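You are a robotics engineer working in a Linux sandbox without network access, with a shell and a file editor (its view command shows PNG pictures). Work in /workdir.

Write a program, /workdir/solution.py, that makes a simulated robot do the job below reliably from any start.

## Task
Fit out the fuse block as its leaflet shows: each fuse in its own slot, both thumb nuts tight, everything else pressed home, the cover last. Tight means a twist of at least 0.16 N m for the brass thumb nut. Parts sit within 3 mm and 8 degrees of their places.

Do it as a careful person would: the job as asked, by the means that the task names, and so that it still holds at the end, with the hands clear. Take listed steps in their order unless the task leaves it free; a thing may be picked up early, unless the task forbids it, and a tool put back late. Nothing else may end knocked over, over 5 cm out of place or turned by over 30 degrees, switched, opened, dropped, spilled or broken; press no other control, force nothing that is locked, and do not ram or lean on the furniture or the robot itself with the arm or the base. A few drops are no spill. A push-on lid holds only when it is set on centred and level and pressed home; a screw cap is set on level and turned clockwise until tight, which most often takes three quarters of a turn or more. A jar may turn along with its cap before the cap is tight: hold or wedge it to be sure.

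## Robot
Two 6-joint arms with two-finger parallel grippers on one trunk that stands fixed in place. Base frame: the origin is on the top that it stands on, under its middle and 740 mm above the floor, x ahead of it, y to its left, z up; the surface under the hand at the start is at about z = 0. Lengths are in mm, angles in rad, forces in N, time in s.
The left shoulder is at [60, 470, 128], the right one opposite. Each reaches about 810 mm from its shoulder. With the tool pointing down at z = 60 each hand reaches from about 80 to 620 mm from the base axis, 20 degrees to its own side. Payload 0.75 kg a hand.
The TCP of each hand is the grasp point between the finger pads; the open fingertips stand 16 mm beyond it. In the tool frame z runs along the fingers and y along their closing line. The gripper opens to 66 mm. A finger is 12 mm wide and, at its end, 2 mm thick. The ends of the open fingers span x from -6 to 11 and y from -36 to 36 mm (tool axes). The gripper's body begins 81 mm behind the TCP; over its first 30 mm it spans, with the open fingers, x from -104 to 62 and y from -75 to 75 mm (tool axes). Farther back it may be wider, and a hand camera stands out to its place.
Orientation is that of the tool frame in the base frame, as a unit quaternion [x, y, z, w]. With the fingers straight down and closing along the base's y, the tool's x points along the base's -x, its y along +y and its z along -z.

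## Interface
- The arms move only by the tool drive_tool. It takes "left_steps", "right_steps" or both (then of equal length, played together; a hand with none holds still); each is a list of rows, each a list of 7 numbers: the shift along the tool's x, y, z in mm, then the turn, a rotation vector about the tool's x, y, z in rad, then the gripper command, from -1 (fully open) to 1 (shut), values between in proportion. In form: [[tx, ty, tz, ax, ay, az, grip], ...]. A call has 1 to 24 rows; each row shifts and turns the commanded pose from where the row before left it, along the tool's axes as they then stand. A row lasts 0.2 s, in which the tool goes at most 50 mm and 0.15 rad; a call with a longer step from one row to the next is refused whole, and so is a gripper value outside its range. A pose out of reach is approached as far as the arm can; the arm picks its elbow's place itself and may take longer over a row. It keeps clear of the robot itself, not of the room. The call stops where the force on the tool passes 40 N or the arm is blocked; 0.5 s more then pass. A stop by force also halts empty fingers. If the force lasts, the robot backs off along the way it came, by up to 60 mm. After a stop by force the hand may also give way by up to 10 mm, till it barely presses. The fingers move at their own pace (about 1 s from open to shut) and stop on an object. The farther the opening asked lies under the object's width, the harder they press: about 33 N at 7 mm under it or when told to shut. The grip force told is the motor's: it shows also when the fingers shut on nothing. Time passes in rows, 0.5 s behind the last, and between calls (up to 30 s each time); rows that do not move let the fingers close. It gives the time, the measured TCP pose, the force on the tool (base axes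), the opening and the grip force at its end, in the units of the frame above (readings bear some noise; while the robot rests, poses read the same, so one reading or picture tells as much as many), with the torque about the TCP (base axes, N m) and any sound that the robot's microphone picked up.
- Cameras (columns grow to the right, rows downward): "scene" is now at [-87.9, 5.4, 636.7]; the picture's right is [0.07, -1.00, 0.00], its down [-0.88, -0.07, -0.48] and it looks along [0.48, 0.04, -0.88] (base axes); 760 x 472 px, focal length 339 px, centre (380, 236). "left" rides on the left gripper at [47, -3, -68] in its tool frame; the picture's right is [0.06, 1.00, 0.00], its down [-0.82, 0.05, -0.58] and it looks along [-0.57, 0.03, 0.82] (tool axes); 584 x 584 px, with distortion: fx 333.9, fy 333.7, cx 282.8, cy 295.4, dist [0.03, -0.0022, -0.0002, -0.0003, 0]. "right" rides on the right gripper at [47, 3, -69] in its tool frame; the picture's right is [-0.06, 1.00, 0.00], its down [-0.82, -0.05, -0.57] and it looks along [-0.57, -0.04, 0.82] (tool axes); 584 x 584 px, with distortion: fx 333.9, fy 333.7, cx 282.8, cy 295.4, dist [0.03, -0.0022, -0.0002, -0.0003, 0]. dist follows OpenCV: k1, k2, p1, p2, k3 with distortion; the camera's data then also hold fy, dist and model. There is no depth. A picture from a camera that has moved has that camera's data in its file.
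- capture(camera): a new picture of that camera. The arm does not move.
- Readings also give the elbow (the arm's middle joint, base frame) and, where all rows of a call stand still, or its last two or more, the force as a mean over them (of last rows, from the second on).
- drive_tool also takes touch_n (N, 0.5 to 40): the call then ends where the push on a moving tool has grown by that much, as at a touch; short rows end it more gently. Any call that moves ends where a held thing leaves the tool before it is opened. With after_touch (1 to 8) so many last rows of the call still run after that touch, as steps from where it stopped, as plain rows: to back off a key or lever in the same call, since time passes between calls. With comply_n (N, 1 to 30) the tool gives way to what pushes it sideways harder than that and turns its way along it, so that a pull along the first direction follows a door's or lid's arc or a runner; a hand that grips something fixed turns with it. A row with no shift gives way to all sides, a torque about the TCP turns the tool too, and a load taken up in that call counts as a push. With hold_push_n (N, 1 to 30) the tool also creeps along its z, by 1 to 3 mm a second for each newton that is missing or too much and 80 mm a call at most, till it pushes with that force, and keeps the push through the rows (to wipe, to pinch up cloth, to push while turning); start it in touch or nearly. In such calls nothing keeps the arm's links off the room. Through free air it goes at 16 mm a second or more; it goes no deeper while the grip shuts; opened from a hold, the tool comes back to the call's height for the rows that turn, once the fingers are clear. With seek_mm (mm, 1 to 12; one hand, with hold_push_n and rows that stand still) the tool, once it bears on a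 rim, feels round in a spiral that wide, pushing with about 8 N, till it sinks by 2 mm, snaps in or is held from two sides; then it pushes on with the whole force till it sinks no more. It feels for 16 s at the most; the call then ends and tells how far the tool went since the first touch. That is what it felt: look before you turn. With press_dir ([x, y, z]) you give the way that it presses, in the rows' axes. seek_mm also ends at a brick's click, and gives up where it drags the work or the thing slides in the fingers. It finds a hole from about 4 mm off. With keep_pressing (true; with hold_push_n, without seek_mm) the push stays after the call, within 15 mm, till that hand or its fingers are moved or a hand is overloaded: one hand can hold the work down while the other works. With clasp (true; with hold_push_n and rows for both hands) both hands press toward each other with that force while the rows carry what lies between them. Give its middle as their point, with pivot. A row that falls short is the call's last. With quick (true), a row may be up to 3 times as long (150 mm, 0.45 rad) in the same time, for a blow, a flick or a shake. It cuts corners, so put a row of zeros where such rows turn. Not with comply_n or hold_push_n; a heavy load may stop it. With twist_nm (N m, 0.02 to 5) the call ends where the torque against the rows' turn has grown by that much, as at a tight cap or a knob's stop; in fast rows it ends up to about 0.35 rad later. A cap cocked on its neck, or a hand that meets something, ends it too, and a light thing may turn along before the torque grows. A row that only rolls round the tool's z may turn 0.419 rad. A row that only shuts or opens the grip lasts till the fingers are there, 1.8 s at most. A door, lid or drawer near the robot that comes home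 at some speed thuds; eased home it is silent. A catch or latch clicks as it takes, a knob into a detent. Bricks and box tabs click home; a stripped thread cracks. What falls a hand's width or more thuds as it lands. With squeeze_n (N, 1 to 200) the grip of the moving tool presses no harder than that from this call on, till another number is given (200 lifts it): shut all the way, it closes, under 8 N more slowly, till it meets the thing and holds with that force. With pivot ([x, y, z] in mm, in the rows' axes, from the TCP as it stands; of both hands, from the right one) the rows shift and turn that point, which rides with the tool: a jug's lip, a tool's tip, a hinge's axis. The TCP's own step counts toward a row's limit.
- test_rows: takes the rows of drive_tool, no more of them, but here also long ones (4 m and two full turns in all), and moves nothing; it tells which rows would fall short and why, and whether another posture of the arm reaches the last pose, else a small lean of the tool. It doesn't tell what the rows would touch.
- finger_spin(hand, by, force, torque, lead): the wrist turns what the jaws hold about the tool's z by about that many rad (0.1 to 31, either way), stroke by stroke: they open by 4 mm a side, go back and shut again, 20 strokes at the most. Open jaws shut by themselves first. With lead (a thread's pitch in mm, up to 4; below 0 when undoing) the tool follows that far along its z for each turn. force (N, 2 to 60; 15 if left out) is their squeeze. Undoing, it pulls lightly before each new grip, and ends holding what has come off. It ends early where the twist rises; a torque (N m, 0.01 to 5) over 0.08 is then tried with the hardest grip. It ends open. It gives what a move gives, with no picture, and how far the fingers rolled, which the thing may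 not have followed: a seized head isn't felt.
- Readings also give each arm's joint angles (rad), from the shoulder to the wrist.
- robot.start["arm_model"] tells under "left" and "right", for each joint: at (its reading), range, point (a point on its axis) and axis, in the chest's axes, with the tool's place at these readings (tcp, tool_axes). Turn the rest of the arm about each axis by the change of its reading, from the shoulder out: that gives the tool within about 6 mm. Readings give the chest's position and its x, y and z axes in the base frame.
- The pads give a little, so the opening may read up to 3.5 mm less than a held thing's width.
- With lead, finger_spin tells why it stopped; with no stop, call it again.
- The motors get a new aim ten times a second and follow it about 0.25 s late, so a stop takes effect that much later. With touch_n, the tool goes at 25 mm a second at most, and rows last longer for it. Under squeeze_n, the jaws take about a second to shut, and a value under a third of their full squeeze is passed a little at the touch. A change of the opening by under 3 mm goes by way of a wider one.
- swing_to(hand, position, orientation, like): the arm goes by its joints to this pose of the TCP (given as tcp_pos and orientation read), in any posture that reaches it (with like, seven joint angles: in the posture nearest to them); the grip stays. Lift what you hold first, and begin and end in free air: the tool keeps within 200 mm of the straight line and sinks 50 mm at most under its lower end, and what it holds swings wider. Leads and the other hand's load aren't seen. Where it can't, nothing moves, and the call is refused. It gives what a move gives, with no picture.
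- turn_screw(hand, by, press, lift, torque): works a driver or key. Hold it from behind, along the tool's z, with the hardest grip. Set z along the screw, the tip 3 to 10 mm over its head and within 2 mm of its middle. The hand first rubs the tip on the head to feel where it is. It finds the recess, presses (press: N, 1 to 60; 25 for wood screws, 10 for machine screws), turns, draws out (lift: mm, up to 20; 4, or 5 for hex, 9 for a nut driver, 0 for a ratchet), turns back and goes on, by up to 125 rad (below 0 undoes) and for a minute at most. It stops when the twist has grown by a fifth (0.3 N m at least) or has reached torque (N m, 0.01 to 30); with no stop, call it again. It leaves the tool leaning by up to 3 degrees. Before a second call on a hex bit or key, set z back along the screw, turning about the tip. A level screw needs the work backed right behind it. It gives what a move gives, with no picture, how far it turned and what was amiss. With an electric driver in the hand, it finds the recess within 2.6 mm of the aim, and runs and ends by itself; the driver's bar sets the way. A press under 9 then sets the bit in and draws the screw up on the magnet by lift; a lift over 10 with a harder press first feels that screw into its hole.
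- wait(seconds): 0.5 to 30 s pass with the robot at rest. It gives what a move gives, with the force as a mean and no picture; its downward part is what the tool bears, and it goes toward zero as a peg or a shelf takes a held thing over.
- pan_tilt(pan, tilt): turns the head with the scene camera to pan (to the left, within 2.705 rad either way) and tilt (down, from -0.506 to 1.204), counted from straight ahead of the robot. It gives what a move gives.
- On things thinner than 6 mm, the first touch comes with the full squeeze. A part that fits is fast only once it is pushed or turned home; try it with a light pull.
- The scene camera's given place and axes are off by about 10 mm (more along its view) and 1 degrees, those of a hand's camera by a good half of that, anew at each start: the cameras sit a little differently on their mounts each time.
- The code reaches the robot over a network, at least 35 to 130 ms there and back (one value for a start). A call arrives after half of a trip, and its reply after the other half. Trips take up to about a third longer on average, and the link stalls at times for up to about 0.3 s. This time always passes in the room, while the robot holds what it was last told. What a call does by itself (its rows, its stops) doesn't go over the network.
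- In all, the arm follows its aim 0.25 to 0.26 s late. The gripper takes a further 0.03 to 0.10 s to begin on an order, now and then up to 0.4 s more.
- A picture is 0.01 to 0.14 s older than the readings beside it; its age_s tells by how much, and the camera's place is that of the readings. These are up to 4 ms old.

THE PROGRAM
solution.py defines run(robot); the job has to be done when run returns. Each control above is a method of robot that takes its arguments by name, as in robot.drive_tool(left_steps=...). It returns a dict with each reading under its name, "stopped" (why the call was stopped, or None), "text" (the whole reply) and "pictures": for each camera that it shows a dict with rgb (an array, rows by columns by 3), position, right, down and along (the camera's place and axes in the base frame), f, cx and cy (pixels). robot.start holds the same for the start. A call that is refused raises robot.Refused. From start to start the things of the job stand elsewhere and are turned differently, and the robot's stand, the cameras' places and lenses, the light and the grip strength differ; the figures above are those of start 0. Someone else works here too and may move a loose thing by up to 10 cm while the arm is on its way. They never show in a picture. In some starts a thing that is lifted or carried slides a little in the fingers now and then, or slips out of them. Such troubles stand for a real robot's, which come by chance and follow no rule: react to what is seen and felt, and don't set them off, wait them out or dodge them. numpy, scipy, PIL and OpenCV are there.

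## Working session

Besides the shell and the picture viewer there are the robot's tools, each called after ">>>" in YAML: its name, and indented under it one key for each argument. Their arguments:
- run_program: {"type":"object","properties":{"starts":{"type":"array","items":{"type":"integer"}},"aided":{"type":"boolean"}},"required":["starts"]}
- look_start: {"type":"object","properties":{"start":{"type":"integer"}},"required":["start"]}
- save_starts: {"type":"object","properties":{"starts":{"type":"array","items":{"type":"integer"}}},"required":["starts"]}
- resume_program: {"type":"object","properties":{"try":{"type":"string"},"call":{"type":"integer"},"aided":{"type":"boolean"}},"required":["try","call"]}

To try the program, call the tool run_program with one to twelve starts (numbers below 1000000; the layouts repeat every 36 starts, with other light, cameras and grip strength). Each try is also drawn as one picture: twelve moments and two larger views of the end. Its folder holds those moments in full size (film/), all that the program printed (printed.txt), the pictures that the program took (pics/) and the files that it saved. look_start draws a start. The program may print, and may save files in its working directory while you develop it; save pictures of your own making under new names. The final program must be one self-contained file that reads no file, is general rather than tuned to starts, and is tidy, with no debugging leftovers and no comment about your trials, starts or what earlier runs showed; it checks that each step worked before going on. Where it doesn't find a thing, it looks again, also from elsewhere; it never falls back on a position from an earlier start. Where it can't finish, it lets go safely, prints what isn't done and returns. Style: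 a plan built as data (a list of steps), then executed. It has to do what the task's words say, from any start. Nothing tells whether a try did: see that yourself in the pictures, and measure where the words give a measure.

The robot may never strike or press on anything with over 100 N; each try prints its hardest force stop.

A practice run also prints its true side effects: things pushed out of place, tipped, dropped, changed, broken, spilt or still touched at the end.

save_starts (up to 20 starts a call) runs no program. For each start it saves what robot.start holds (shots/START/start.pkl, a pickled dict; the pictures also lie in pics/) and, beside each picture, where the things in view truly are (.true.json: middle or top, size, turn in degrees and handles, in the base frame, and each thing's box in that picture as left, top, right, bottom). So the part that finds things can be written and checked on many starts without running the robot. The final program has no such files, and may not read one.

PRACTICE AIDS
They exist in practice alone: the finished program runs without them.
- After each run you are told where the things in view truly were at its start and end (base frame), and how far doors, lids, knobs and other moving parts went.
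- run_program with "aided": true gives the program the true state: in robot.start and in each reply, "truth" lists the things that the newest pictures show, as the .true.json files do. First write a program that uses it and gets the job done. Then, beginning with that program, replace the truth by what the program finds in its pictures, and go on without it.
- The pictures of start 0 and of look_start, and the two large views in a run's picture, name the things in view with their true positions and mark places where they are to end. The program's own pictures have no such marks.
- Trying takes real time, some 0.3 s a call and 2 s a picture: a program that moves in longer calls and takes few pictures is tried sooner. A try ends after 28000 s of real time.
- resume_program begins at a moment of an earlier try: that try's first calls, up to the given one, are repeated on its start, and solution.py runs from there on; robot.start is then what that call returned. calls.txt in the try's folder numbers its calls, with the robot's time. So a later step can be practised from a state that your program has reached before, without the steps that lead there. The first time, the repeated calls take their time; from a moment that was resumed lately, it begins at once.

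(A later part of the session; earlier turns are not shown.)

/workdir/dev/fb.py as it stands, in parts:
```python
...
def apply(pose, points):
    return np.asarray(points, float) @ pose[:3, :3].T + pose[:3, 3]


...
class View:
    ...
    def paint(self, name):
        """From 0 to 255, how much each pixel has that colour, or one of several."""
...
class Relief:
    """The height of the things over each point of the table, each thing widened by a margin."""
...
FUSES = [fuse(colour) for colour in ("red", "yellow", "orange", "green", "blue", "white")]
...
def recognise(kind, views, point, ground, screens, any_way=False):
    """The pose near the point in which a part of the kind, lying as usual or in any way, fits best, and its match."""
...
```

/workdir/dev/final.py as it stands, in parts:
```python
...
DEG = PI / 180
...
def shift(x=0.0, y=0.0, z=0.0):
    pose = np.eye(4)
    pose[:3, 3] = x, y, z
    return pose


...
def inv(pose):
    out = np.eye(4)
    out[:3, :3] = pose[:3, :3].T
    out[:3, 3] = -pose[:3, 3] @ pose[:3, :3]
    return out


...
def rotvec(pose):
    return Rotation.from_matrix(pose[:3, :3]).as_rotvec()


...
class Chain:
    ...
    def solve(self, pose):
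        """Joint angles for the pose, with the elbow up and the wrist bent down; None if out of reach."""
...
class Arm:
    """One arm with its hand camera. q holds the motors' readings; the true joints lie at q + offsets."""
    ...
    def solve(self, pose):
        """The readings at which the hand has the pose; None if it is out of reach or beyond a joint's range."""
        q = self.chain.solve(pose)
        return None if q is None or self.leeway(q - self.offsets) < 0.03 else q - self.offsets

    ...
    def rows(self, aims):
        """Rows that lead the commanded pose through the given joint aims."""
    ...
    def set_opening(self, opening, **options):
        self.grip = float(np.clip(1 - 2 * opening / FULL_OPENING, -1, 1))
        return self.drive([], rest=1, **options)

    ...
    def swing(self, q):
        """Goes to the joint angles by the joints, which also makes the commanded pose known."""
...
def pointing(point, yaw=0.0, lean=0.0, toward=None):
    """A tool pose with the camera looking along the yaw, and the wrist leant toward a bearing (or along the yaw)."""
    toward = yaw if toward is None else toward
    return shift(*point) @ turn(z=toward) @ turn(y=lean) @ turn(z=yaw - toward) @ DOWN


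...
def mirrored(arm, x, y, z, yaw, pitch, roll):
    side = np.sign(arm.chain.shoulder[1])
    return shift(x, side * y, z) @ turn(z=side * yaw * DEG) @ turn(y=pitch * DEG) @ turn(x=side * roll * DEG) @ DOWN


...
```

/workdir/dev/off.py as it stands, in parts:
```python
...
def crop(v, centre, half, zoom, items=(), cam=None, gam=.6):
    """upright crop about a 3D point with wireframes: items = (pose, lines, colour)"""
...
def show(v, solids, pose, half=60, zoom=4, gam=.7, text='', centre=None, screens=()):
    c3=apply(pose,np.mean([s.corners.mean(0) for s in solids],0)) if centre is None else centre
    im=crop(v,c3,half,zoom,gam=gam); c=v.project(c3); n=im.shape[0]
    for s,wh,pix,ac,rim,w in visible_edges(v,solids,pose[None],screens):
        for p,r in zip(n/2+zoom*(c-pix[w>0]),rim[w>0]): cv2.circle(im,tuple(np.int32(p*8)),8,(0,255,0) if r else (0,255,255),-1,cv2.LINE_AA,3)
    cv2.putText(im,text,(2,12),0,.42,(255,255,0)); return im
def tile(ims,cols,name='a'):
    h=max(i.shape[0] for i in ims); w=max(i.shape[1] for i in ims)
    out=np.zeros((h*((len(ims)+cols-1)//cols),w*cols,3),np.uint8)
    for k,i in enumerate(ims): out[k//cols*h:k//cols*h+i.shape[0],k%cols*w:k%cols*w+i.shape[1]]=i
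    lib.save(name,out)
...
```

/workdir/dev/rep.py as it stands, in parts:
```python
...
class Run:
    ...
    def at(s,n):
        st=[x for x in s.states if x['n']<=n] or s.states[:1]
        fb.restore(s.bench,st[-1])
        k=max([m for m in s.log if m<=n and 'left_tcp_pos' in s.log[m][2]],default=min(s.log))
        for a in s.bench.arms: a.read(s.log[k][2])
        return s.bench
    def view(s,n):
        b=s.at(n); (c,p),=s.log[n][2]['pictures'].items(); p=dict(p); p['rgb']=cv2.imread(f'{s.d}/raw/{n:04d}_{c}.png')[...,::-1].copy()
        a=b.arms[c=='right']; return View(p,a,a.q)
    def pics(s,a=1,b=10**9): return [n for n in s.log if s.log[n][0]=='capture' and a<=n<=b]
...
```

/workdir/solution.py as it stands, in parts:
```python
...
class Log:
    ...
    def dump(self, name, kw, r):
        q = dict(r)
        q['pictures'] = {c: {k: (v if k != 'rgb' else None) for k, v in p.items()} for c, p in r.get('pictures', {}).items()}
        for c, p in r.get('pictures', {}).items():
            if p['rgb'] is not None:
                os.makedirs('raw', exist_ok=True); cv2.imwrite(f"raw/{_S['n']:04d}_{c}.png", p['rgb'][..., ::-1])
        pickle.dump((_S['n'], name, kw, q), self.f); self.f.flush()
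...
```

>>> run_program:
  starts: [36,49,50,60,63,66,67,70,54,62]
  aided: true

```text
start 36: the program ran to its end; ended at 651 s after 305 calls; force stops 0; side effects: none; picture: runs/028_start36/film.png
truly, at the start (base frame, mm): main fuse strip middle [224.0, -387.0, 7.0], turned 156.0 degrees; orange fuse middle [356.0, 230.0, 3.0], turned 151.0 degrees; red fuse middle [162.0, 361.0, 3.0], turned -107.0 degrees; blue fuse middle [213.0, 140.0, 8.0], turned -90.0 degrees; yellow fuse middle [333.0, 156.0, 3.0], turned 33.0 degrees; white fuse middle [105.0, -23.0, 3.0], turned -91.0 degrees; green fuse middle [273.0, 469.0, 3.0], turned 39.0 degrees; black relay middle [128.0, 239.0, 18.0], turned 149.0 degrees; black relay middle [126.0, 151.0, 18.0], turned -24.0 degrees; silver flasher can middle [334.0, 73.0, 22.0], turned 156.0 degrees; brass thumb nut middle [63.0, -55.0, 7.0], turned 157.0 degrees; red stud boot middle [286.0, -296.0, 7.0], turned 138.0 degrees; clear cover middle [391.0, -120.0, 48.0], turned 78.0 degrees; fuse rest middle [270.0, 305.0, 7.0], turned -90.0 degrees; leaflet middle [584.0, 85.0, 133.0], turned -90.0 degrees
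truly, at the end (base frame, mm): main fuse strip middle [224.0, -387.0, 7.0], turned 156.0 degrees; orange fuse middle [221.0, 35.0, 43.0], turned -90.0 degrees; red fuse middle [221.0, 81.0, 43.0], turned -90.0 degrees; blue fuse middle [221.0, -11.0, 43.0], turned 90.0 degrees; yellow fuse middle [221.0, 58.0, 44.0], turned -90.0 degrees; white fuse middle [221.0, -34.0, 43.0], turned 90.0 degrees; green fuse middle [221.0, 12.0, 43.0], turned -90.0 degrees; black relay middle [128.0, 239.0, 18.0], turned 149.0 degrees; black relay middle [126.0, 151.0, 18.0], turned -24.0 degrees; silver flasher can middle [334.0, 73.0, 22.0], turned 156.0 degrees; brass thumb nut middle [63.0, -55.0, 7.0], turned 157.0 degrees; red stud boot middle [286.0, -296.0, 7.0], turned 138.0 degrees; brass thumb nut middle [201.0, -244.0, 7.0], turned -157.0 degrees; red stud boot middle [203.0, -182.0, 7.0], turned -49.0 degrees; clear cover middle [391.0, -120.0, 48.0], turned 78.0 degrees; fuse rest middle [270.0, 305.0, 7.0], turned -90.0 degrees
The block is fitted out.

start 49: the program ran to its end; ended at 1109 s after 430 calls; force stops 0; side effects: none; picture: runs/028_start49/film.png
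truly, at the start (base frame, mm): main fuse strip middle [124.0, -345.0, 7.0], turned -55.0 degrees; red fuse middle [362.0, 408.0, 3.0], turned -105.0 degrees; blue fuse middle [472.0, 156.0, 3.0], turned 151.0 degrees; white fuse middle [233.0, -73.0, 18.0], turned -168.0 degrees; green fuse middle [478.0, 324.0, 3.0], turned 89.0 degrees; black relay middle [53.0, 185.0, 18.0], turned 135.0 degrees; black relay middle [377.0, 44.0, 18.0], turned 45.0 degrees; silver flasher can middle [294.0, 96.0, 22.0], turned 59.0 degrees; brass thumb nut middle [471.0, -5.0, 7.0], turned 175.0 degrees; red stud boot middle [224.0, -244.0, 7.0], turned -146.0 degrees; brass thumb nut middle [101.0, -86.0, 7.0], turned 165.0 degrees; red stud boot middle [48.0, -235.0, 7.0], turned -137.0 degrees; clear cover middle [383.0, -357.0, 48.0], turned 140.0 degrees; fuse rest middle [320.0, 255.0, 7.0], turned -90.0 degrees; leaflet middle [622.0, 82.0, 133.0], turned -87.0 degrees
truly, at the end (base frame, mm): main fuse strip middle [124.0, -345.0, 7.0], turned -55.0 degrees; red fuse middle [362.0, 408.0, 3.0], turned -105.0 degrees; blue fuse middle [472.0, 156.0, 3.0], turned 151.0 degrees; green fuse middle [478.0, 324.0, 3.0], turned 89.0 degrees; black relay middle [53.0, 185.0, 18.0], turned 135.0 degrees; black relay middle [377.0, 44.0, 18.0], turned 45.0 degrees; silver flasher can middle [294.0, 96.0, 22.0], turned 59.0 degrees; brass thumb nut middle [471.0, -5.0, 7.0], turned 175.0 degrees; brass thumb nut middle [101.0, -86.0, 7.0], turned 165.0 degrees; red stud boot middle [48.0, -235.0, 7.0], turned -137.0 degrees; clear cover middle [383.0, -357.0, 48.0], turned 140.0 degrees; fuse rest middle [320.0, 255.0, 7.0], turned -90.0 degrees
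Setback: no hand gets at the white fuse.
Setback: the fingers stand 0.2 mm apart on the white fuse.
Setback: the white fuse is not where it was seen.
Setback: no white fuse is to be seen.
Stopped: no white fuse is to be seen. Not fitted: white fuse at (-24, -39); blue fuse at (-24, -16); green fuse at (-24, 7); orange fuse at (-24, 30); yellow fuse at (-24, 53); red fuse at (-24, 76).

start 50: the program ran to its end; ended at 706 s after 326 calls; force stops 0; side effects: none; picture: runs/028_start50/film.png
truly, at the start (base frame, mm): main fuse strip middle [193.0, -348.0, 7.0], turned 114.0 degrees; orange fuse middle [437.0, 154.0, 3.0], turned 99.0 degrees; red fuse middle [333.0, 544.0, 3.0], turned 130.0 degrees; blue fuse middle [487.0, 395.0, 3.0], turned -139.0 degrees; yellow fuse middle [207.0, 138.0, 10.0], turned -14.0 degrees; white fuse middle [437.0, 441.0, 3.0], turned 71.0 degrees; green fuse middle [420.0, 299.0, 3.0], turned 41.0 degrees; black relay middle [438.0, 230.0, 18.0], turned -89.0 degrees; black relay middle [477.0, 311.0, 18.0], turned -175.0 degrees; silver flasher can middle [450.0, 86.0, 22.0], turned 177.0 degrees; brass thumb nut middle [401.0, -23.0, 7.0], turned 118.0 degrees; red stud boot middle [318.0, -107.0, 7.0], turned 45.0 degrees; brass thumb nut middle [392.0, -117.0, 7.0], turned 78.0 degrees; red stud boot middle [450.0, -74.0, 7.0], turned 27.0 degrees; clear cover middle [377.0, -334.0, 48.0], turned 15.0 degrees; fuse rest middle [320.0, 355.0, 7.0], turned -90.0 degrees
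truly, at the end (base frame, mm): main fuse strip middle [193.0, -348.0, 7.0], turned 114.0 degrees; orange fuse middle [271.0, 85.0, 44.0], turned 90.0 degrees; red fuse middle [271.0, 131.0, 43.0], turned 90.0 degrees; blue fuse middle [271.0, 39.0, 44.0], turned -90.0 degrees; yellow fuse middle [271.0, 108.0, 43.0], turned 90.0 degrees; white fuse middle [271.0, 16.0, 43.0], turned -90.0 degrees; green fuse middle [271.0, 62.0, 43.0], turned 90.0 degrees; black relay middle [438.0, 230.0, 18.0], turned -89.0 degrees; black relay middle [477.0, 311.0, 18.0], turned -175.0 degrees; silver flasher can middle [450.0, 86.0, 22.0], turned 177.0 degrees; brass thumb nut middle [401.0, -23.0, 7.0], turned 118.0 degrees; red stud boot middle [318.0, -107.0, 7.0], turned 45.0 degrees; brass thumb nut middle [392.0, -117.0, 7.0], turned 78.0 degrees; red stud boot middle [450.0, -74.0, 7.0], turned 27.0 degrees; clear cover middle [377.0, -334.0, 48.0], turned 15.0 degrees; fuse rest middle [320.0, 355.0, 7.0], turned -90.0 degrees
The block is fitted out.

start 60: the program ran to its end; ended at 667 s after 293 calls; force stops 0; side effects: none; picture: runs/028_start60/film.png
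truly, at the start (base frame, mm): main fuse strip middle [132.0, -231.0, 7.0], turned 45.0 degrees; orange fuse middle [297.0, 371.0, 3.0], turned 85.0 degrees; red fuse middle [168.0, -9.0, 7.0], turned -3.0 degrees; blue fuse middle [385.0, 246.0, 3.0], turned -136.0 degrees; yellow fuse middle [388.0, 10.0, 3.0], turned 147.0 degrees; white fuse middle [386.0, -119.0, 3.0], turned -6.0 degrees; green fuse middle [412.0, 118.0, 3.0], turned -39.0 degrees; black relay middle [12.0, 148.0, 18.0], turned 144.0 degrees; black relay middle [136.0, 85.0, 18.0], turned -33.0 degrees; silver flasher can middle [413.0, 185.0, 22.0], turned 33.0 degrees; brass thumb nut middle [199.0, -405.0, 7.0], turned 154.0 degrees; red stud boot middle [358.0, -250.0, 7.0], turned -145.0 degrees; brass thumb nut middle [424.0, -162.0, 7.0], turned 111.0 degrees; red stud boot middle [176.0, -319.0, 7.0], turned -42.0 degrees; clear cover middle [369.0, -404.0, 48.0], turned 137.0 degrees; fuse rest middle [270.0, 205.0, 7.0], turned -90.0 degrees
truly, at the end (base frame, mm): main fuse strip middle [132.0, -231.0, 7.0], turned 45.0 degrees; orange fuse middle [221.0, -65.0, 43.0], turned -90.0 degrees; red fuse middle [221.0, -19.0, 43.0], turned -90.0 degrees; blue fuse middle [221.0, -111.0, 43.0], turned -90.0 degrees; yellow fuse middle [221.0, -42.0, 43.0], turned -90.0 degrees; white fuse middle [221.0, -134.0, 43.0], turned -90.0 degrees; green fuse middle [221.0, -88.0, 43.0], turned -90.0 degrees; black relay middle [12.0, 148.0, 18.0], turned 144.0 degrees; black relay middle [136.0, 85.0, 18.0], turned -33.0 degrees; silver flasher can middle [413.0, 185.0, 22.0], turned 33.0 degrees; brass thumb nut middle [199.0, -405.0, 7.0], turned 154.0 degrees; red stud boot middle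 [358.0, -250.0, 7.0], turned -145.0 degrees; brass thumb nut middle [424.0, -162.0, 7.0], turned 111.0 degrees; red stud boot middle [176.0, -319.0, 7.0], turned -42.0 degrees; clear cover middle [369.0, -404.0, 48.0], turned 137.0 degrees; fuse rest middle [270.0, 205.0, 7.0], turned -90.0 degrees
The block is fitted out.

start 63: the program ran to its end; ended at 457 s after 174 calls; force stops 0; side effects: none; picture: runs/028_start63/film.png
truly, at the start (base frame, mm): main fuse strip middle [172.0, 8.0, 7.0], turned -18.0 degrees; orange fuse middle [415.0, 141.0, 3.0], turned -25.0 degrees; red fuse middle [437.0, 394.0, 3.0], turned -161.0 degrees; blue fuse middle [437.0, 222.0, 3.0], turned -34.0 degrees; yellow fuse middle [343.0, 159.0, 3.0], turned 146.0 degrees; white fuse middle [429.0, 92.0, 3.0], turned -78.0 degrees; green fuse middle [361.0, 11.0, 18.0], turned 57.0 degrees; black relay middle [147.0, 205.0, 18.0], turned -88.0 degrees; black relay middle [222.0, 356.0, 18.0], turned 66.0 degrees; silver flasher can middle [484.0, 146.0, 22.0], turned 64.0 degrees; brass thumb nut middle [317.0, -244.0, 7.0], turned -59.0 degrees; red stud boot middle [377.0, -341.0, 7.0], turned -180.0 degrees; brass thumb nut middle [323.0, -294.0, 7.0], turned -9.0 degrees; red stud boot middle [444.0, -121.0, 7.0], turned 59.0 degrees; clear cover middle [505.0, -219.0, 48.0], turned -2.0 degrees; fuse rest middle [320.0, 305.0, 7.0], turned -90.0 degrees
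truly, at the end (base frame, mm): main fuse strip middle [172.0, 8.0, 7.0], turned -18.0 degrees; orange fuse middle [415.0, 141.0, 3.0], turned -25.0 degrees; red fuse middle [437.0, 394.0, 3.0], turned -161.0 degrees; blue fuse middle [271.0, -11.0, 44.0], turned -90.0 degrees; yellow fuse middle [343.0, 159.0, 3.0], turned 146.0 degrees; white fuse middle [271.0, -34.0, 43.0], turned -90.0 degrees; green fuse middle [361.0, 11.0, 18.0], turned 57.0 degrees; black relay middle [147.0, 205.0, 18.0], turned -88.0 degrees; black relay middle [222.0, 356.0, 18.0], turned 66.0 degrees; silver flasher can middle [484.0, 146.0, 22.0], turned 64.0 degrees; brass thumb nut middle [317.0, -244.0, 7.0], turned -59.0 degrees; red stud boot middle [377.0, -341.0, 7.0], turned -180.0 degrees; brass thumb nut middle [323.0, -294.0, 7.0], turned -9.0 degrees; red stud boot middle [444.0, -121.0, 7.0], turned 59.0 degrees; clear cover middle [505.0, -219.0, 48.0], turned -2.0 degrees; fuse rest middle [320.0, 305.0, 7.0], turned -90.0 degrees
Setback: the white fuse is not where it was seen.
Setback: no hand gets at the green fuse.
Setback: no hand gets at the green fuse.
Setback: no hand gets at the green fuse.
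Setback: no hand gets at the green fuse.
Setback: no hand gets at the green fuse.
Setback: no hand gets at the green fuse.
Setback: no hand gets at the green fuse.
Stopped: the green fuse is not in after 7 attempts. Not fitted: green fuse at (-24, 7); orange fuse at (-24, 30); yellow fuse at (-24, 53); red fuse at (-24, 76).

start 66: the program ran to its end; ended at 975 s after 493 calls; force stops 0; side effects: none; picture: runs/028_start66/film.png
truly, at the start (base frame, mm): main fuse strip middle [121.0, -324.0, 7.0], turned 149.0 degrees; orange fuse middle [501.0, 299.0, 3.0], turned -117.0 degrees; red fuse middle [126.0, 370.0, 3.0], turned 64.0 degrees; blue fuse middle [479.0, 72.0, 3.0], turned -74.0 degrees; white fuse middle [234.0, -23.0, 18.0], turned 178.0 degrees; green fuse middle [190.0, 1.0, 3.0], turned 50.0 degrees; black relay middle [86.0, 291.0, 18.0], turned 103.0 degrees; black relay middle [427.0, 20.0, 18.0], turned 17.0 degrees; silver flasher can middle [468.0, 170.0, 22.0], turned -117.0 degrees; brass thumb nut middle [228.0, -282.0, 7.0], turned 6.0 degrees; red stud boot middle [309.0, -439.0, 7.0], turned -45.0 degrees; brass thumb nut middle [234.0, -217.0, 7.0], turned 9.0 degrees; red stud boot middle [302.0, -190.0, 7.0], turned -151.0 degrees; clear cover middle [456.0, -354.0, 48.0], turned 76.0 degrees; fuse rest middle [320.0, 255.0, 7.0], turned -90.0 degrees; leaflet middle [630.0, 35.0, 133.0], turned -89.0 degrees
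truly, at the end (base frame, mm): main fuse strip middle [121.0, -324.0, 7.0], turned 149.0 degrees; orange fuse middle [271.0, -15.0, 44.0], turned -90.0 degrees; red fuse middle [126.0, 370.0, 3.0], turned 64.0 degrees; blue fuse middle [271.0, -61.0, 43.0], turned -90.0 degrees; yellow fuse middle [271.0, 8.0, 43.0], turned -90.0 degrees; white fuse middle [271.0, -84.0, 43.0], turned 90.0 degrees; green fuse middle [271.0, -38.0, 43.0], turned -90.0 degrees; black relay middle [86.0, 291.0, 18.0], turned 103.0 degrees; black relay middle [427.0, 20.0, 18.0], turned 17.0 degrees; silver flasher can middle [468.0, 170.0, 22.0], turned -117.0 degrees; brass thumb nut middle [228.0, -282.0, 7.0], turned 6.0 degrees; red stud boot middle [309.0, -439.0, 7.0], turned -45.0 degrees; brass thumb nut middle [234.0, -217.0, 7.0], turned 9.0 degrees; red stud boot middle [302.0, -190.0, 7.0], turned -151.0 degrees; clear cover middle [456.0, -354.0, 48.0], turned 76.0 degrees; fuse rest middle [320.0, 255.0, 7.0], turned -90.0 degrees
Setback: the white fuse has given way in the fingers.
Setback: the left hand does not settle where it is sent.
Setback: the left hand does not settle where it is sent.
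Setback: the left hand does not settle where it is sent.
Setback: the left hand does not settle where it is sent.
Setback: the left hand does not settle where it is sent.
Setback: the left hand does not settle where it is sent.
Setback: the left hand does not settle where it is sent.
Stopped: the red fuse is not in after 7 attempts. Not fitted: red fuse at (-24, 76).

start 67: the program ran to its end; ended at 723 s after 339 calls; force stops 0; side effects: none; picture: runs/028_start67/film.png
truly, at the start (base frame, mm): main fuse strip middle [288.0, -392.0, 7.0], turned 35.0 degrees; orange fuse middle [463.0, -3.0, 3.0], turned -104.0 degrees; red fuse middle [110.0, 78.0, 3.0], turned -177.0 degrees; blue fuse middle [426.0, 203.0, 3.0], turned 98.0 degrees; yellow fuse middle [212.0, 22.0, 3.0], turned 105.0 degrees; white fuse middle [265.0, 75.0, 11.0], turned -149.0 degrees; green fuse middle [461.0, 124.0, 3.0], turned -136.0 degrees; black relay middle [387.0, 112.0, 18.0], turned -10.0 degrees; black relay middle [411.0, 18.0, 18.0], turned 128.0 degrees; silver flasher can middle [469.0, 259.0, 22.0], turned -132.0 degrees; brass thumb nut middle [128.0, -335.0, 7.0], turned -141.0 degrees; red stud boot middle [367.0, -438.0, 7.0], turned -48.0 degrees; brass thumb nut middle [112.0, -109.0, 7.0], turned -107.0 degrees; red stud boot middle [189.0, -56.0, 7.0], turned 104.0 degrees; clear cover middle [534.0, -343.0, 48.0], turned 70.0 degrees; fuse rest middle [320.0, 255.0, 7.0], turned -90.0 degrees
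truly, at the end (base frame, mm): main fuse strip middle [288.0, -392.0, 7.0], turned 35.0 degrees; orange fuse middle [271.0, -15.0, 44.0], turned 90.0 degrees; red fuse middle [271.0, 31.0, 44.0], turned 90.0 degrees; blue fuse middle [271.0, -61.0, 43.0], turned -90.0 degrees; yellow fuse middle [271.0, 8.0, 43.0], turned 90.0 degrees; white fuse middle [271.0, -84.0, 43.0], turned -90.0 degrees; green fuse middle [271.0, -38.0, 43.0], turned -90.0 degrees; black relay middle [387.0, 112.0, 18.0], turned -10.0 degrees; black relay middle [411.0, 18.0, 18.0], turned 128.0 degrees; silver flasher can middle [469.0, 259.0, 22.0], turned -132.0 degrees; brass thumb nut middle [128.0, -335.0, 7.0], turned -141.0 degrees; red stud boot middle [367.0, -438.0, 7.0], turned -48.0 degrees; brass thumb nut middle [112.0, -109.0, 7.0], turned -107.0 degrees; red stud boot middle [189.0, -56.0, 7.0], turned 104.0 degrees; clear cover middle [534.0, -343.0, 48.0], turned 70.0 degrees; fuse rest middle [320.0, 255.0, 7.0], turned -90.0 degrees
Setback: the orange fuse has given way in the fingers.
The block is fitted out.

start 70: the program ran to its end; ended at 700 s after 334 calls; force stops 0; side effects: none; picture: runs/028_start70/film.png
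truly, at the start (base frame, mm): main fuse strip middle [390.0, -356.0, 7.0], turned -168.0 degrees; orange fuse middle [359.0, 242.0, 3.0], turned -154.0 degrees; red fuse middle [175.0, 312.0, 3.0], turned -48.0 degrees; blue fuse middle [173.0, 206.0, 3.0], turned -53.0 degrees; yellow fuse middle [170.0, 91.0, 9.0], turned 0.0 degrees; white fuse middle [279.0, 168.0, 3.0], turned -115.0 degrees; green fuse middle [382.0, -72.0, 3.0], turned 90.0 degrees; black relay middle [362.0, 111.0, 18.0], turned -170.0 degrees; silver flasher can middle [335.0, -60.0, 22.0], turned 18.0 degrees; brass thumb nut middle [268.0, -193.0, 7.0], turned 117.0 degrees; red stud boot middle [94.0, -21.0, 7.0], turned -72.0 degrees; brass thumb nut middle [171.0, -295.0, 7.0], turned 154.0 degrees; red stud boot middle [80.0, -245.0, 7.0], turned 124.0 degrees; clear cover middle [509.0, -151.0, 48.0], turned -4.0 degrees; leaflet middle [516.0, 160.0, 133.0], turned -88.0 degrees; fuse rest middle [270.0, 305.0, 7.0], turned -90.0 degrees
truly, at the end (base frame, mm): main fuse strip middle [390.0, -356.0, 7.0], turned -168.0 degrees; orange fuse middle [221.0, 35.0, 43.0], turned -90.0 degrees; red fuse middle [221.0, 81.0, 43.0], turned -90.0 degrees; blue fuse middle [221.0, -11.0, 43.0], turned -90.0 degrees; yellow fuse middle [221.0, 58.0, 43.0], turned -90.0 degrees; white fuse middle [221.0, -34.0, 43.0], turned -90.0 degrees; green fuse middle [221.0, 12.0, 43.0], turned -90.0 degrees; black relay middle [147.0, 245.0, 18.0], turned 77.0 degrees; black relay middle [363.0, 111.0, 18.0], turned -168.0 degrees; silver flasher can middle [335.0, -60.0, 22.0], turned 18.0 degrees; brass thumb nut middle [268.0, -193.0, 7.0], turned 117.0 degrees; red stud boot middle [94.0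, -21.0, 7.0], turned -72.0 degrees; brass thumb nut middle [171.0, -295.0, 7.0], turned 154.0 degrees; red stud boot middle [80.0, -245.0, 7.0], turned 124.0 degrees; clear cover middle [509.0, -151.0, 48.0], turned -4.0 degrees; fuse rest middle [270.0, 305.0, 7.0], turned -90.0 degrees
Setback: the left arm stopped in row 11 (left hand): the held thing left the tool.
The block is fitted out.

start 54: the program ran to its end; ended at 722 s after 348 calls; force stops 0; side effects: none; picture: runs/028_start54/film.png
truly, at the start (base frame, mm): main fuse strip middle [276.0, -378.0, 7.0], turned 167.0 degrees; orange fuse middle [180.0, 516.0, 3.0], turned 28.0 degrees; red fuse middle [189.0, 105.0, 3.0], turned 120.0 degrees; blue fuse middle [418.0, 21.0, 3.0], turned -27.0 degrees; yellow fuse middle [263.0, 521.0, 3.0], turned 10.0 degrees; white fuse middle [448.0, 300.0, 3.0], turned -31.0 degrees; green fuse middle [435.0, 106.0, 3.0], turned -33.0 degrees; black relay middle [178.0, 283.0, 18.0], turned -149.0 degrees; black relay middle [406.0, 172.0, 18.0], turned 62.0 degrees; silver flasher can middle [428.0, 363.0, 22.0], turned 72.0 degrees; brass thumb nut middle [464.0, 22.0, 7.0], turned -25.0 degrees; red stud boot middle [184.0, 8.0, 7.0], turned -79.0 degrees; brass thumb nut middle [161.0, -53.0, 7.0], turned 52.0 degrees; red stud boot middle [206.0, -201.0, 7.0], turned 20.0 degrees; clear cover middle [494.0, -186.0, 48.0], turned 176.0 degrees; fuse rest middle [320.0, 355.0, 7.0], turned -90.0 degrees
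truly, at the end (base frame, mm): main fuse strip middle [276.0, -378.0, 7.0], turned 167.0 degrees; orange fuse middle [271.0, 85.0, 43.0], turned -90.0 degrees; red fuse middle [271.0, 131.0, 43.0], turned -90.0 degrees; blue fuse middle [271.0, 39.0, 43.0], turned -90.0 degrees; yellow fuse middle [271.0, 108.0, 43.0], turned -90.0 degrees; white fuse middle [271.0, 16.0, 43.0], turned -90.0 degrees; green fuse middle [271.0, 62.0, 43.0], turned -90.0 degrees; black relay middle [178.0, 283.0, 18.0], turned -149.0 degrees; black relay middle [406.0, 172.0, 18.0], turned 62.0 degrees; silver flasher can middle [428.0, 363.0, 22.0], turned 72.0 degrees; brass thumb nut middle [464.0, 22.0, 7.0], turned -25.0 degrees; red stud boot middle [184.0, 8.0, 7.0], turned -79.0 degrees; brass thumb nut middle [161.0, -53.0, 7.0], turned 52.0 degrees; red stud boot middle [206.0, -201.0, 7.0], turned 20.0 degrees; clear cover middle [494.0, -186.0, 48.0], turned 176.0 degrees; fuse rest middle [320.0, 355.0, 7.0], turned -90.0 degrees
Setback: the white fuse is not where it was seen.
Setback: the left arm stopped in row 24 (left hand): the held thing left the tool.
The block is fitted out.

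start 62: the program ran to its end; ended at 576 s after 276 calls; force stops 0; side effects: none; picture: runs/028_start62/film.png
truly, at the start (base frame, mm): main fuse strip middle [466.0, -112.0, 7.0], turned -8.0 degrees; blue fuse middle [395.0, -46.0, 3.0], turned 74.0 degrees; yellow fuse middle [436.0, 22.0, 3.0], turned -51.0 degrees; white fuse middle [483.0, 34.0, 3.0], turned -158.0 degrees; green fuse middle [442.0, 114.0, 3.0], turned -112.0 degrees; black relay middle [88.0, -13.0, 18.0], turned -119.0 degrees; black relay middle [192.0, 337.0, 18.0], turned -90.0 degrees; silver flasher can middle [195.0, 419.0, 22.0], turned -60.0 degrees; brass thumb nut middle [312.0, -298.0, 7.0], turned -174.0 degrees; red stud boot middle [109.0, -348.0, 7.0], turned 128.0 degrees; brass thumb nut middle [457.0, -197.0, 7.0], turned -82.0 degrees; red stud boot middle [419.0, -156.0, 7.0], turned 139.0 degrees; clear cover middle [546.0, -344.0, 48.0], turned -143.0 degrees; fuse rest middle [320.0, 255.0, 7.0], turned -90.0 degrees; leaflet middle [620.0, 47.0, 133.0], turned -88.0 degrees
truly, at the end (base frame, mm): main fuse strip middle [466.0, -112.0, 7.0], turned -8.0 degrees; orange fuse middle [271.0, -15.0, 43.0], turned -90.0 degrees; red fuse middle [271.0, 31.0, 43.0], turned -90.0 degrees; blue fuse middle [271.0, -61.0, 43.0], turned -90.0 degrees; yellow fuse middle [271.0, 8.0, 43.0], turned -90.0 degrees; white fuse middle [271.0, -84.0, 43.0], turned -90.0 degrees; green fuse middle [271.0, -38.0, 43.0], turned -90.0 degrees; black relay middle [88.0, -13.0, 18.0], turned -119.0 degrees; black relay middle [192.0, 337.0, 18.0], turned -90.0 degrees; silver flasher can middle [195.0, 419.0, 22.0], turned -60.0 degrees; brass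 thumb nut middle [312.0, -298.0, 7.0], turned -174.0 degrees; red stud boot middle [109.0, -348.0, 7.0], turned 128.0 degrees; brass thumb nut middle [457.0, -197.0, 7.0], turned -82.0 degrees; red stud boot middle [419.0, -156.0, 7.0], turned 139.0 degrees; clear cover middle [546.0, -344.0, 48.0], turned -143.0 degrees; fuse rest middle [320.0, 255.0, 7.0], turned -90.0 degrees
The block is fitted out.
```

```bash
cd /workdir; grep -vE "=====|covers" runs/028_start49/out.txt | cut -c1-150 | sed -n 6,62p; echo; grep -A14 "===== red" runs/028_start66/out.txt | cut -c1-170;  echo; grep -A7 "===== green" runs/028_start63/out.txt | cut -c1-170
```

```text
  72  181.2 look at white fuse [286.58  71.53  17.  ] 0.36712733
  76  192.9 level white fuse [312.06  64.67  18.68] 0.327
  76  192.9 free [310.81  64.81  16.37] [-0.03  0.95  0.31] 0.363
  76  192.9 look at white fuse [230.17 -76.96   8.  ] 0.3192087
  81  209.2 level white fuse [229.05 -66.42  14.55] 0.24
  81  209.2 free [230.87 -75.07  34.68] [-0.04  0.09 -1.  ] 0.466
  81  209.2 look at white fuse [ 287.   -164.96   17.  ] 0.31437784
  85  219.4 level white fuse [ 289.14 -148.05   19.27] 0.279
  85  219.4 free [ 298.06 -175.33   20.6 ] [ 0.    0.98 -0.18] 0.33
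  85  219.4 look at white fuse [362. 412.   0.] 0.30985463
  90  231.1 level white fuse [369.93 399.21   4.05] 0.292
  90  231.1 free [370.78 402.12   7.27] [-0.97 -0.21  0.14] 0.338
  90  231.1 look at white fuse [604. 324.   0.] 0.25892237
  95  243.6 look at white fuse [221.   -50.96   0.  ] 0.25105926
 100  253.8 level white fuse [218.98 -79.6   15.59] 0.222
 100  253.8 free [231.11 -76.2   34.06] [ 0.03  0.11 -0.99] 0.51
 100  253.8 plan white fuse 0 inf
 100  253.8 plan white fuse 0 inf
 100  253.8 SETBACK no hand gets at the white fuse
 101  259.3 look at white fuse [232.51 -75.45   0.  ] 1
 105  267.2 level white fuse [217.91 -79.77  14.98] 0.212
 105  267.2 free [230.91 -75.93  34.51] [-0.01 -0.1  -1.  ] 0.475
 136  344.6 look at white fuse [310.58 -26.47  40.  ] 0.6599566
 141  358.6 level white fuse [334.33 -24.99  40.62] 0.375
 141  358.6 free [332.02 -13.91  57.96] [-0.04  0.41 -0.91] 0.502
 141  358.6 plan white fuse 32 21.577
 141  358.6 pick right [336.56 -14.    59.49] z [-0.1  -0.04 -0.99] x [ 1.   -0.02 -0.09] 33 0.889 [ 0.98  0.79  0.92  0.11  1.53 -2.11]
 144  369.4 hover right [ 6.73 -0.31  0.  ] 2.975 0.344
 146  373.5 down [ 0.46 -0.12 -0.31]
 148  375.5 shut [-0.34  0.1  -1.21] 0.2 25.3
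 148  375.5 SETBACK the fingers stand 0.2 mm apart on the white fuse
 150  378.3 look at white fuse [337.83 -14.57   0.  ] 1
 156  390.9 level white fuse [334.54 -21.11  41.95] 0.319
 156  390.9 free [345.44 -29.29  60.12] [ 0.05 -0.31 -0.95] 0.421
 156  390.9 look at white fuse [318.17 119.04   0.  ] 0.6344799
 161  405.5 level white fuse [323.51  93.04   2.12] 0.18
 161  405.5 free [298.28 109.78  20.28] [-0.54 -0.28 -0.79] 0.258
 161  405.5 look at white fuse [222.58   7.53   8.  ] 0.5819441
 165  416.1 level white fuse [231.67  30.95  43.86] 0.303
 165  416.1 free [242.7   21.89  57.02] [-0.85  0.13 -0.51] 0.361
 170  429.8 look at white fuse [ 313.   -126.47   40.  ] 0.5396164
 174  439.8 level white fuse [ 295.14 -114.38   41.73] 0.292
 174  439.8 free [ 293.34 -122.45   59.79] [-0.15  0.16 -0.98] 0.449
 174  439.8 look at white fuse [223.   -84.47   8.  ] 0.620338
 178  450.5 level white fuse [226.55 -59.3   14.56] 0.24
 178  450.5 free [231.05 -75.06  33.91] [-0.05  0.09 -0.99] 0.442
 205  516.9 look at white fuse [310.58 -26.47  40.  ] 0.680953
 210  530.7 look at white fuse [245.   -90.96  40.  ] 0.39450464
 214  539.6 level white fuse [237.06 -69.8   11.35] 0.313
 214  539.6 free [230.92 -74.67  35.14] [-0.08  0.06 -0.99] 0.5
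 214  539.6 look at white fuse [244.58  -0.47  40.  ] 0.39214778
 218  550.6 level white fuse [260.56  12.92  43.31] 0.305
 218  550.6 free [249.05  10.43  59.79] [ 0.   -0.28 -0.96] 0.421
 218  550.6 look at white fuse [269.83 123.43   0.  ] 0.34067392
 223  567.2 look at white fuse [336.58  29.53  40.  ] 0.31586757
 227  576.8 level white fuse [333.76  18.39  42.4 ] 0.331
 227  576.8 free [333.77  27.13  59.31] [ 0.12  0.32 -0.94] 0.458

 340  724.3 ===== red fuse at (-24, 76) cpu 132 real 1051 MB 288
 340  724.3 look at red fuse [ 304.07 -188.36    0.  ] 0.8687818
 346  735.8 look at red fuse [ 312. -440.    0.] 0.863033
 350  746.5 look at red fuse [132. 376.   0.] 0.7385648
 355  756.4 level red fuse [123.92 363.33   2.53] 0.619
 355  756.4 plan red fuse 8 26.948
 355  756.4 pick left [136.86 368.15  16.22] z [-0.45  0.22 -0.87] x [-0.78  0.38  0.5 ] 34 8.483 [ 0.69 -0.06  2.56  0.21  1.17  0.18]
 357  767.4 fell short left [ -4.54   4.59 -52.51   0.01   0.01   0.01] [ 0.69 -0.14  2.53  0.21  1.27  0.2 ]
 358  767.4 REFUSED swing_to it found no way there; nothing moved
 359  767.4 hover left [0.11 0.71 0.  ] -0.171 0.703
 371  780.2 SETBACK the left hand does not settle where it is sent
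 372  781.8 look at red fuse [130.05 375.91   0.  ] 1
 377  788.1 level red fuse [123.72 363.1    2.44] 0.638
 377  788.1 plan red fuse 8 27.029
 377  788.1 pick left [131.86 370.13  19.37] z [-0.44  0.23 -0.87] x [ 0.77 -0.4  -0.5 ] 34 8.568 [ 0.71 -0.08  2.57  0.21  1.18 -2.96]

 137  311.4 ===== green fuse at (-24, 7) cpu 82 real 565 MB 285
 137  311.4 look at green fuse [367.91   4.87   8.  ] 0.5086439
 142  320.8 level green fuse [375.75  14.26  14.94] 0.354
 142  320.8 free [366.57   4.37  36.17] [ 0.04  0.04 -1.  ] 0.52
 142  320.8 plan green fuse 8 inf
 142  320.8 plan green fuse 8 inf
 142  320.8 SETBACK no hand gets at the green fuse
 143  333.0 look at green fuse [366.77   3.62   0.  ] 1
```

```bash
cd /workdir; grep -A200 "===== red" runs/028_start66/out.txt | grep -E "pick|fell|SETB" | cut -c1-170; cd dev; python3 - <<'E'
from rep import *
r=Run('028_start66')
for n in (356,357,360,361,362): print(n,r.log[n][0],r.log[n][2].get('text','')[:330].replace('\n',' | '))
E
cat > g6.py <<'E'
from rep import *
ims=[]
for run,ns,k,p in (('028_start49',(81,100,105),FUSES[5],[231,-75,8.]),('028_start63',(142,),FUSES[3],[367,5,8.])):
    r=Run(run)
    for n in ns:
        vs=[r.view(m) for m in r.pics(n-3,n)]; b=r.at(n)
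        pose,m=recognise(k,vs,np.array(p),Relief(b.fixed),b.screens,any_way=True); print(pose[:3,3],pose[2,:3],m)
        for v in vs:
            ims.append(np.vstack([show(v,k.shape,pose,half=36,zoom=3,screens=b.screens),cv2.cvtColor(crop(type('V',(),dict(project=v.project,rgb=v.paint(k.paint)))(),apply(pose,k.middle),36,3,gam=1),cv2.COLOR_GRAY2RGB)]))
tile(ims,8)
E
python3 g6.py
```

```text
 355  756.4 pick left [136.86 368.15  16.22] z [-0.45  0.22 -0.87] x [-0.78  0.38  0.5 ] 34 8.483 [ 0.69 -0.06  2.56  0.21  1.17  0.18]
 357  767.4 fell short left [ -4.54   4.59 -52.51   0.01   0.01   0.01] [ 0.69 -0.14  2.53  0.21  1.27  0.2 ]
 371  780.2 SETBACK the left hand does not settle where it is sent
 377  788.1 pick left [131.86 370.13  19.37] z [-0.44  0.23 -0.87] x [ 0.77 -0.4  -0.5 ] 34 8.568 [ 0.71 -0.08  2.57  0.21  1.18 -2.96]
 379  797.6 fell short left [ -4.57   3.38 -52.64   0.01   0.02   0.  ] [ 0.71 -0.16  2.54  0.2   1.29 -2.95]
 393  810.1 SETBACK the left hand does not settle where it is sent
 399  821.2 pick left [136.89 367.96  16.22] z [-0.45  0.22 -0.87] x [-0.78  0.38  0.5 ] 34 13.471 [ 0.69 -0.06  2.56  0.21  1.17  0.18]
 401  832.3 fell short left [ -2.74   4.91 -52.68   0.02   0.01   0.  ] [ 0.69 -0.14  2.53  0.2   1.27  0.2 ]
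 415  846.1 SETBACK the left hand does not settle where it is sent
 421  854.1 pick left [131.67 370.63  19.37] z [-0.45  0.22 -0.87] x [ 0.78 -0.39 -0.5 ] 34 13.621 [ 0.7  -0.08  2.57  0.21  1.18 -2.96]
 423  864.1 fell short left [ -3.9    2.84 -53.91   0.01   0.02   0.  ] [ 0.7  -0.17  2.55  0.21  1.29 -2.94]
 437  876.9 SETBACK the left hand does not settle where it is sent
 443  888.0 pick left [135.07 369.04  18.39] z [-0.64  0.31 -0.71] x [ 0.64 -0.31 -0.71] 34 16.606 [ 0.65  0.15  2.44  0.23  1.34 -3.01]
 445  897.2 fell short left [ -5.79   4.66 -28.6    0.01   0.02   0.  ] [ 0.65  0.07  2.43  0.23  1.43 -3.  ]
 456  908.4 SETBACK the left hand does not settle where it is sent
 461  918.8 pick left [138.52 367.17  13.94] z [-0.63  0.32 -0.71] x [-0.63  0.32  0.71] 34 18.016 [0.65 0.17 2.43 0.23 1.33 0.12]
 471  939.3 SETBACK the left hand does not settle where it is sent
 476  947.2 pick left [137.13 368.08  16.22] z [-0.45  0.22 -0.87] x [-0.78  0.38  0.5 ] 34 18.465 [ 0.69 -0.06  2.56  0.21  1.17  0.18]
 490  970.8 SETBACK the left hand does not settle where it is sent
356 drive_tool clock: 763.1 | left_tcp_pos: [149.1, 338.6, 92.2] | left_orientation: [0.948, 0.263, -0.101, -0.147] | left_contact_force: [-0.1, -0.9, 0.2] | left_mean force: [0.56, -0.54, 0.04] | left_torque: [-0.01, 0.01, -0.03] | left_opening: 34.1 | left_finger_force: 0.0 | left_joint angles: [0.892, -0.297, 0.0, 2.403, 0.066, 1.388, -1.735] | left_elbow: [
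357 drive_tool clock: 767.4 | left_tcp_pos: [134.5, 356.6, 96.4] | left_orientation: [0.195, 0.944, 0.027, -0.265] | left_contact_force: [0.5, -0.5, 1.0] | left_torque: [0.03, 0.0, -0.06] | left_opening: 34.1 | left_finger_force: 0.1 | left_joint angles: [0.696, -0.281, 0.0, 2.435, 0.199, 1.494, 0.223] | left_elbow: [41.6, 486.6, 433.1] | left hand out of reach
360 swing_to clock: 768.4 | left_tcp_pos: [134.3, 356.4, 95.6] | left_orientation: [0.193, 0.944, 0.027, -0.265] | left_contact_force: [-0.6, 0.4, -1.5] | left_torque: [-0.01, -0.04, 0.02] | left_opening: 34.1 | left_finger_force: 0.0 | left_joint angles: [0.696, -0.279, 0.0, 2.436, 0.199, 1.492, 0.225] | left_elbow: [41.7, 485.7, 432.8] | right_tcp_pos: [321
361 drive_tool clock: 769.5 | left_tcp_pos: [135.1, 355.7, 93.8] | left_orientation: [0.193, 0.945, 0.025, -0.261] | left_contact_force: [0.5, -0.2, 1.1] | left_torque: [0.05, 0.02, -0.01] | left_opening: 34.1 | left_finger_force: 0.0 | left_joint angles: [0.696, -0.279, 0.0, 2.44, 0.199, 1.478, 0.223] | left_elbow: [41.7, 485.7, 432.8] | left hand out of reach
362 swing_to clock: 770.3 | left_tcp_pos: [135.0, 355.7, 93.7] | left_orientation: [0.193, 0.945, 0.025, -0.261] | left_contact_force: [-0.7, -0.2, -0.2] | left_torque: [0.02, 0.02, -0.01] | left_opening: 34.1 | left_finger_force: 0.0 | left_joint angles: [0.696, -0.278, 0.0, 2.44, 0.199, 1.478, 0.223] | left_elbow: [41.7, 485.7, 432.8] | right_tcp_pos: [321.
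[230.89 -75.81  34.4 ] [-0.01 -0.11 -0.99] 0.4578917877005699
[231.04 -75.98  34.19] [ 0.01  0.11 -0.99] 0.5005373190378569
[232.24 -76.22  32.08] [ 0.    0.07 -1.  ] 0.4701789509293003
[366.4    4.59  36.13] [ 0.09  0.04 -1.  ] 0.5265695234531873
```

View /workdir/view/a.png

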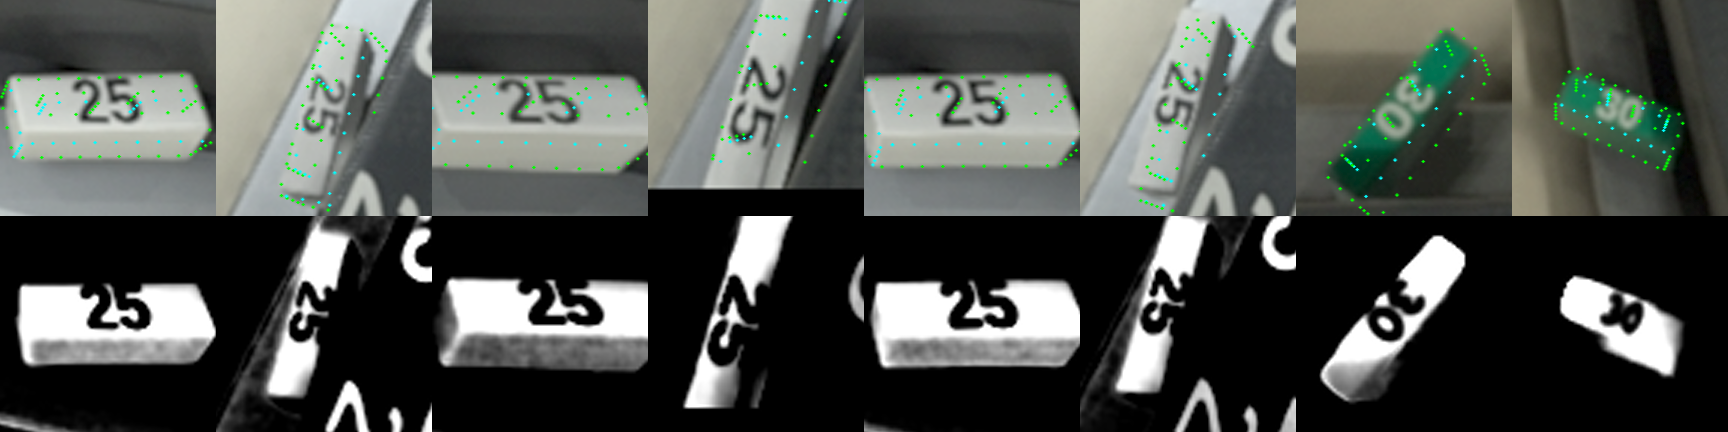

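```bash
cd /workdir/dev; python3 - <<'E'
from rep import *
r=Run('028_start66')
for n in (357,445): print(r.log[n][2].get('text','').split('left_elbow')[1][:500].replace('\n',' | '))
E
cat > /workdir/dev/x_base.py <<'E'

def run(robot):
    import pickle
    out=open('out.txt','w'); res=[]
    for side in ('left',):
        arm=Arm(robot,side); sh=arm.chain.shoulder; sg=np.sign(sh[1])
        arm.swing(arm.solve(mirrored(arm,300,330,200,0,0,0)))
        for opening in (34,10):
          arm.set_opening(opening)
          for az in ((-110,-90,-70,-53,-35,-20,0,30) if opening==34 else (-53,)):
            for rad in (112,122,132,142,155):
              for lean,yaw in ((30,0),(30,90),(45,0),(45,90)):
                a=az*DEG*sg; p=np.r_[sh[:2]+rad*np.array([np.cos(a),np.sin(a)]),15]
                goal=pointing(p,a+yaw*DEG,lean*DEG,a)
                q=arm.solve(goal)
                if q is None: res.append((opening,az,rad,lean,yaw,None)); continue
                cur=arm.chain.pose(arm.q+arm.lag); rows=[]
                for P in (shift(z=120)@goal,goal):
                    s=inv(cur)@P; rows.append([*map(float,s[:3,3]),*map(float,rotvec(s)),arm.grip]); cur=P
                try: t=robot.test_rows(**{side+'_steps':rows}); t=t if isinstance(t,str) else t.get('text')
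                except robot.Refused as e: t='REF '+str(e)
                res.append((opening,az,rad,lean,yaw,t)); print(res[-1],file=out,flush=True)
    pickle.dump(res,open('res.pkl','wb'))
E
cd ..; cat dev/final.py dev/x_base.py > solution.py
```

```text
: [41.6, 486.6, 433.1] | left hand out of reach, approached as far as the arm can: row 18 (row 18: the arm would meet the robot's body; short by 16.0 mm and 0.0 rad) | right_tcp_pos: [321.9, -417.9, 282.8] | right_orientation: [-0.017, 0.999, 0.031, -0.007] | right_contact_force: [-0.7, 0.0, -0.5] | right_torque: [0.03, -0.01, -0.01] | right_opening: 65.9 | right_finger_force: 0.0 | right_joint angles: [0.148, -0.288, 0.0, 1.693, 0.065, 1.744, 0.126] | right_elbow: [31.0, -476.3, 435.4] | left joints allow a turn a
: [102.6, 437.6, 428.0] | left hand out of reach, approached as far as the arm can: row 11 (row 11: the arm would meet the robot's body; short by 26.0 mm and 0.0 rad) | right_tcp_pos: [322.5, -416.9, 283.1] | right_orientation: [-0.02, 0.999, 0.03, -0.008] | right_contact_force: [0.8, -0.1, -0.3] | right_torque: [-0.01, 0.0, 0.01] | right_opening: 65.9 | right_finger_force: 0.0 | right_joint angles: [0.152, -0.284, 0.0, 1.689, 0.063, 1.744, 0.122] | right_elbow: [32.5, -473.2, 431.7] | left joints allow a turn abou
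```

>>> run_program:
  starts: [66]

```text
start 66: the program ran to its end; ended at 16 s after 183 calls; force stops 0; side effects: none; picture: runs/029_start66/film.png
truly, at the start (base frame, mm): main fuse strip middle [121.0, -324.0, 7.0], turned 149.0 degrees; orange fuse middle [501.0, 299.0, 3.0], turned -117.0 degrees; red fuse middle [126.0, 370.0, 3.0], turned 64.0 degrees; blue fuse middle [479.0, 72.0, 3.0], turned -74.0 degrees; white fuse middle [234.0, -23.0, 18.0], turned 178.0 degrees; green fuse middle [190.0, 1.0, 3.0], turned 50.0 degrees; black relay middle [86.0, 291.0, 18.0], turned 103.0 degrees; black relay middle [427.0, 20.0, 18.0], turned 17.0 degrees; silver flasher can middle [468.0, 170.0, 22.0], turned -117.0 degrees; brass thumb nut middle [228.0, -282.0, 7.0], turned 6.0 degrees; red stud boot middle [309.0, -439.0, 7.0], turned -45.0 degrees; brass thumb nut middle [234.0, -217.0, 7.0], turned 9.0 degrees; red stud boot middle [302.0, -190.0, 7.0], turned -151.0 degrees; clear cover middle [456.0, -354.0, 48.0], turned 76.0 degrees; fuse rest middle [320.0, 255.0, 7.0], turned -90.0 degrees; leaflet middle [630.0, 35.0, 133.0], turned -89.0 degrees
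truly, at the end (base frame, mm): main fuse strip middle [121.0, -324.0, 7.0], turned 149.0 degrees; orange fuse middle [501.0, 299.0, 3.0], turned -117.0 degrees; red fuse middle [126.0, 370.0, 3.0], turned 64.0 degrees; blue fuse middle [479.0, 72.0, 3.0], turned -74.0 degrees; white fuse middle [234.0, -23.0, 18.0], turned 178.0 degrees; green fuse middle [190.0, 1.0, 3.0], turned 50.0 degrees; black relay middle [86.0, 291.0, 18.0], turned 103.0 degrees; black relay middle [427.0, 20.0, 18.0], turned 17.0 degrees; silver flasher can middle [468.0, 170.0, 22.0], turned -117.0 degrees; brass thumb nut middle [228.0, -282.0, 7.0], turned 6.0 degrees; red stud boot middle [309.0, -439.0, 7.0], turned -45.0 degrees; brass thumb nut middle [234.0, -217.0, 7.0], turned 9.0 degrees; red stud boot middle [302.0, -190.0, 7.0], turned -151.0 degrees; clear cover middle [456.0, -354.0, 48.0], turned 76.0 degrees; fuse rest middle [320.0, 255.0, 7.0], turned -90.0 degrees; leaflet middle [630.0, 35.0, 133.0], turned -89.0 degrees
```

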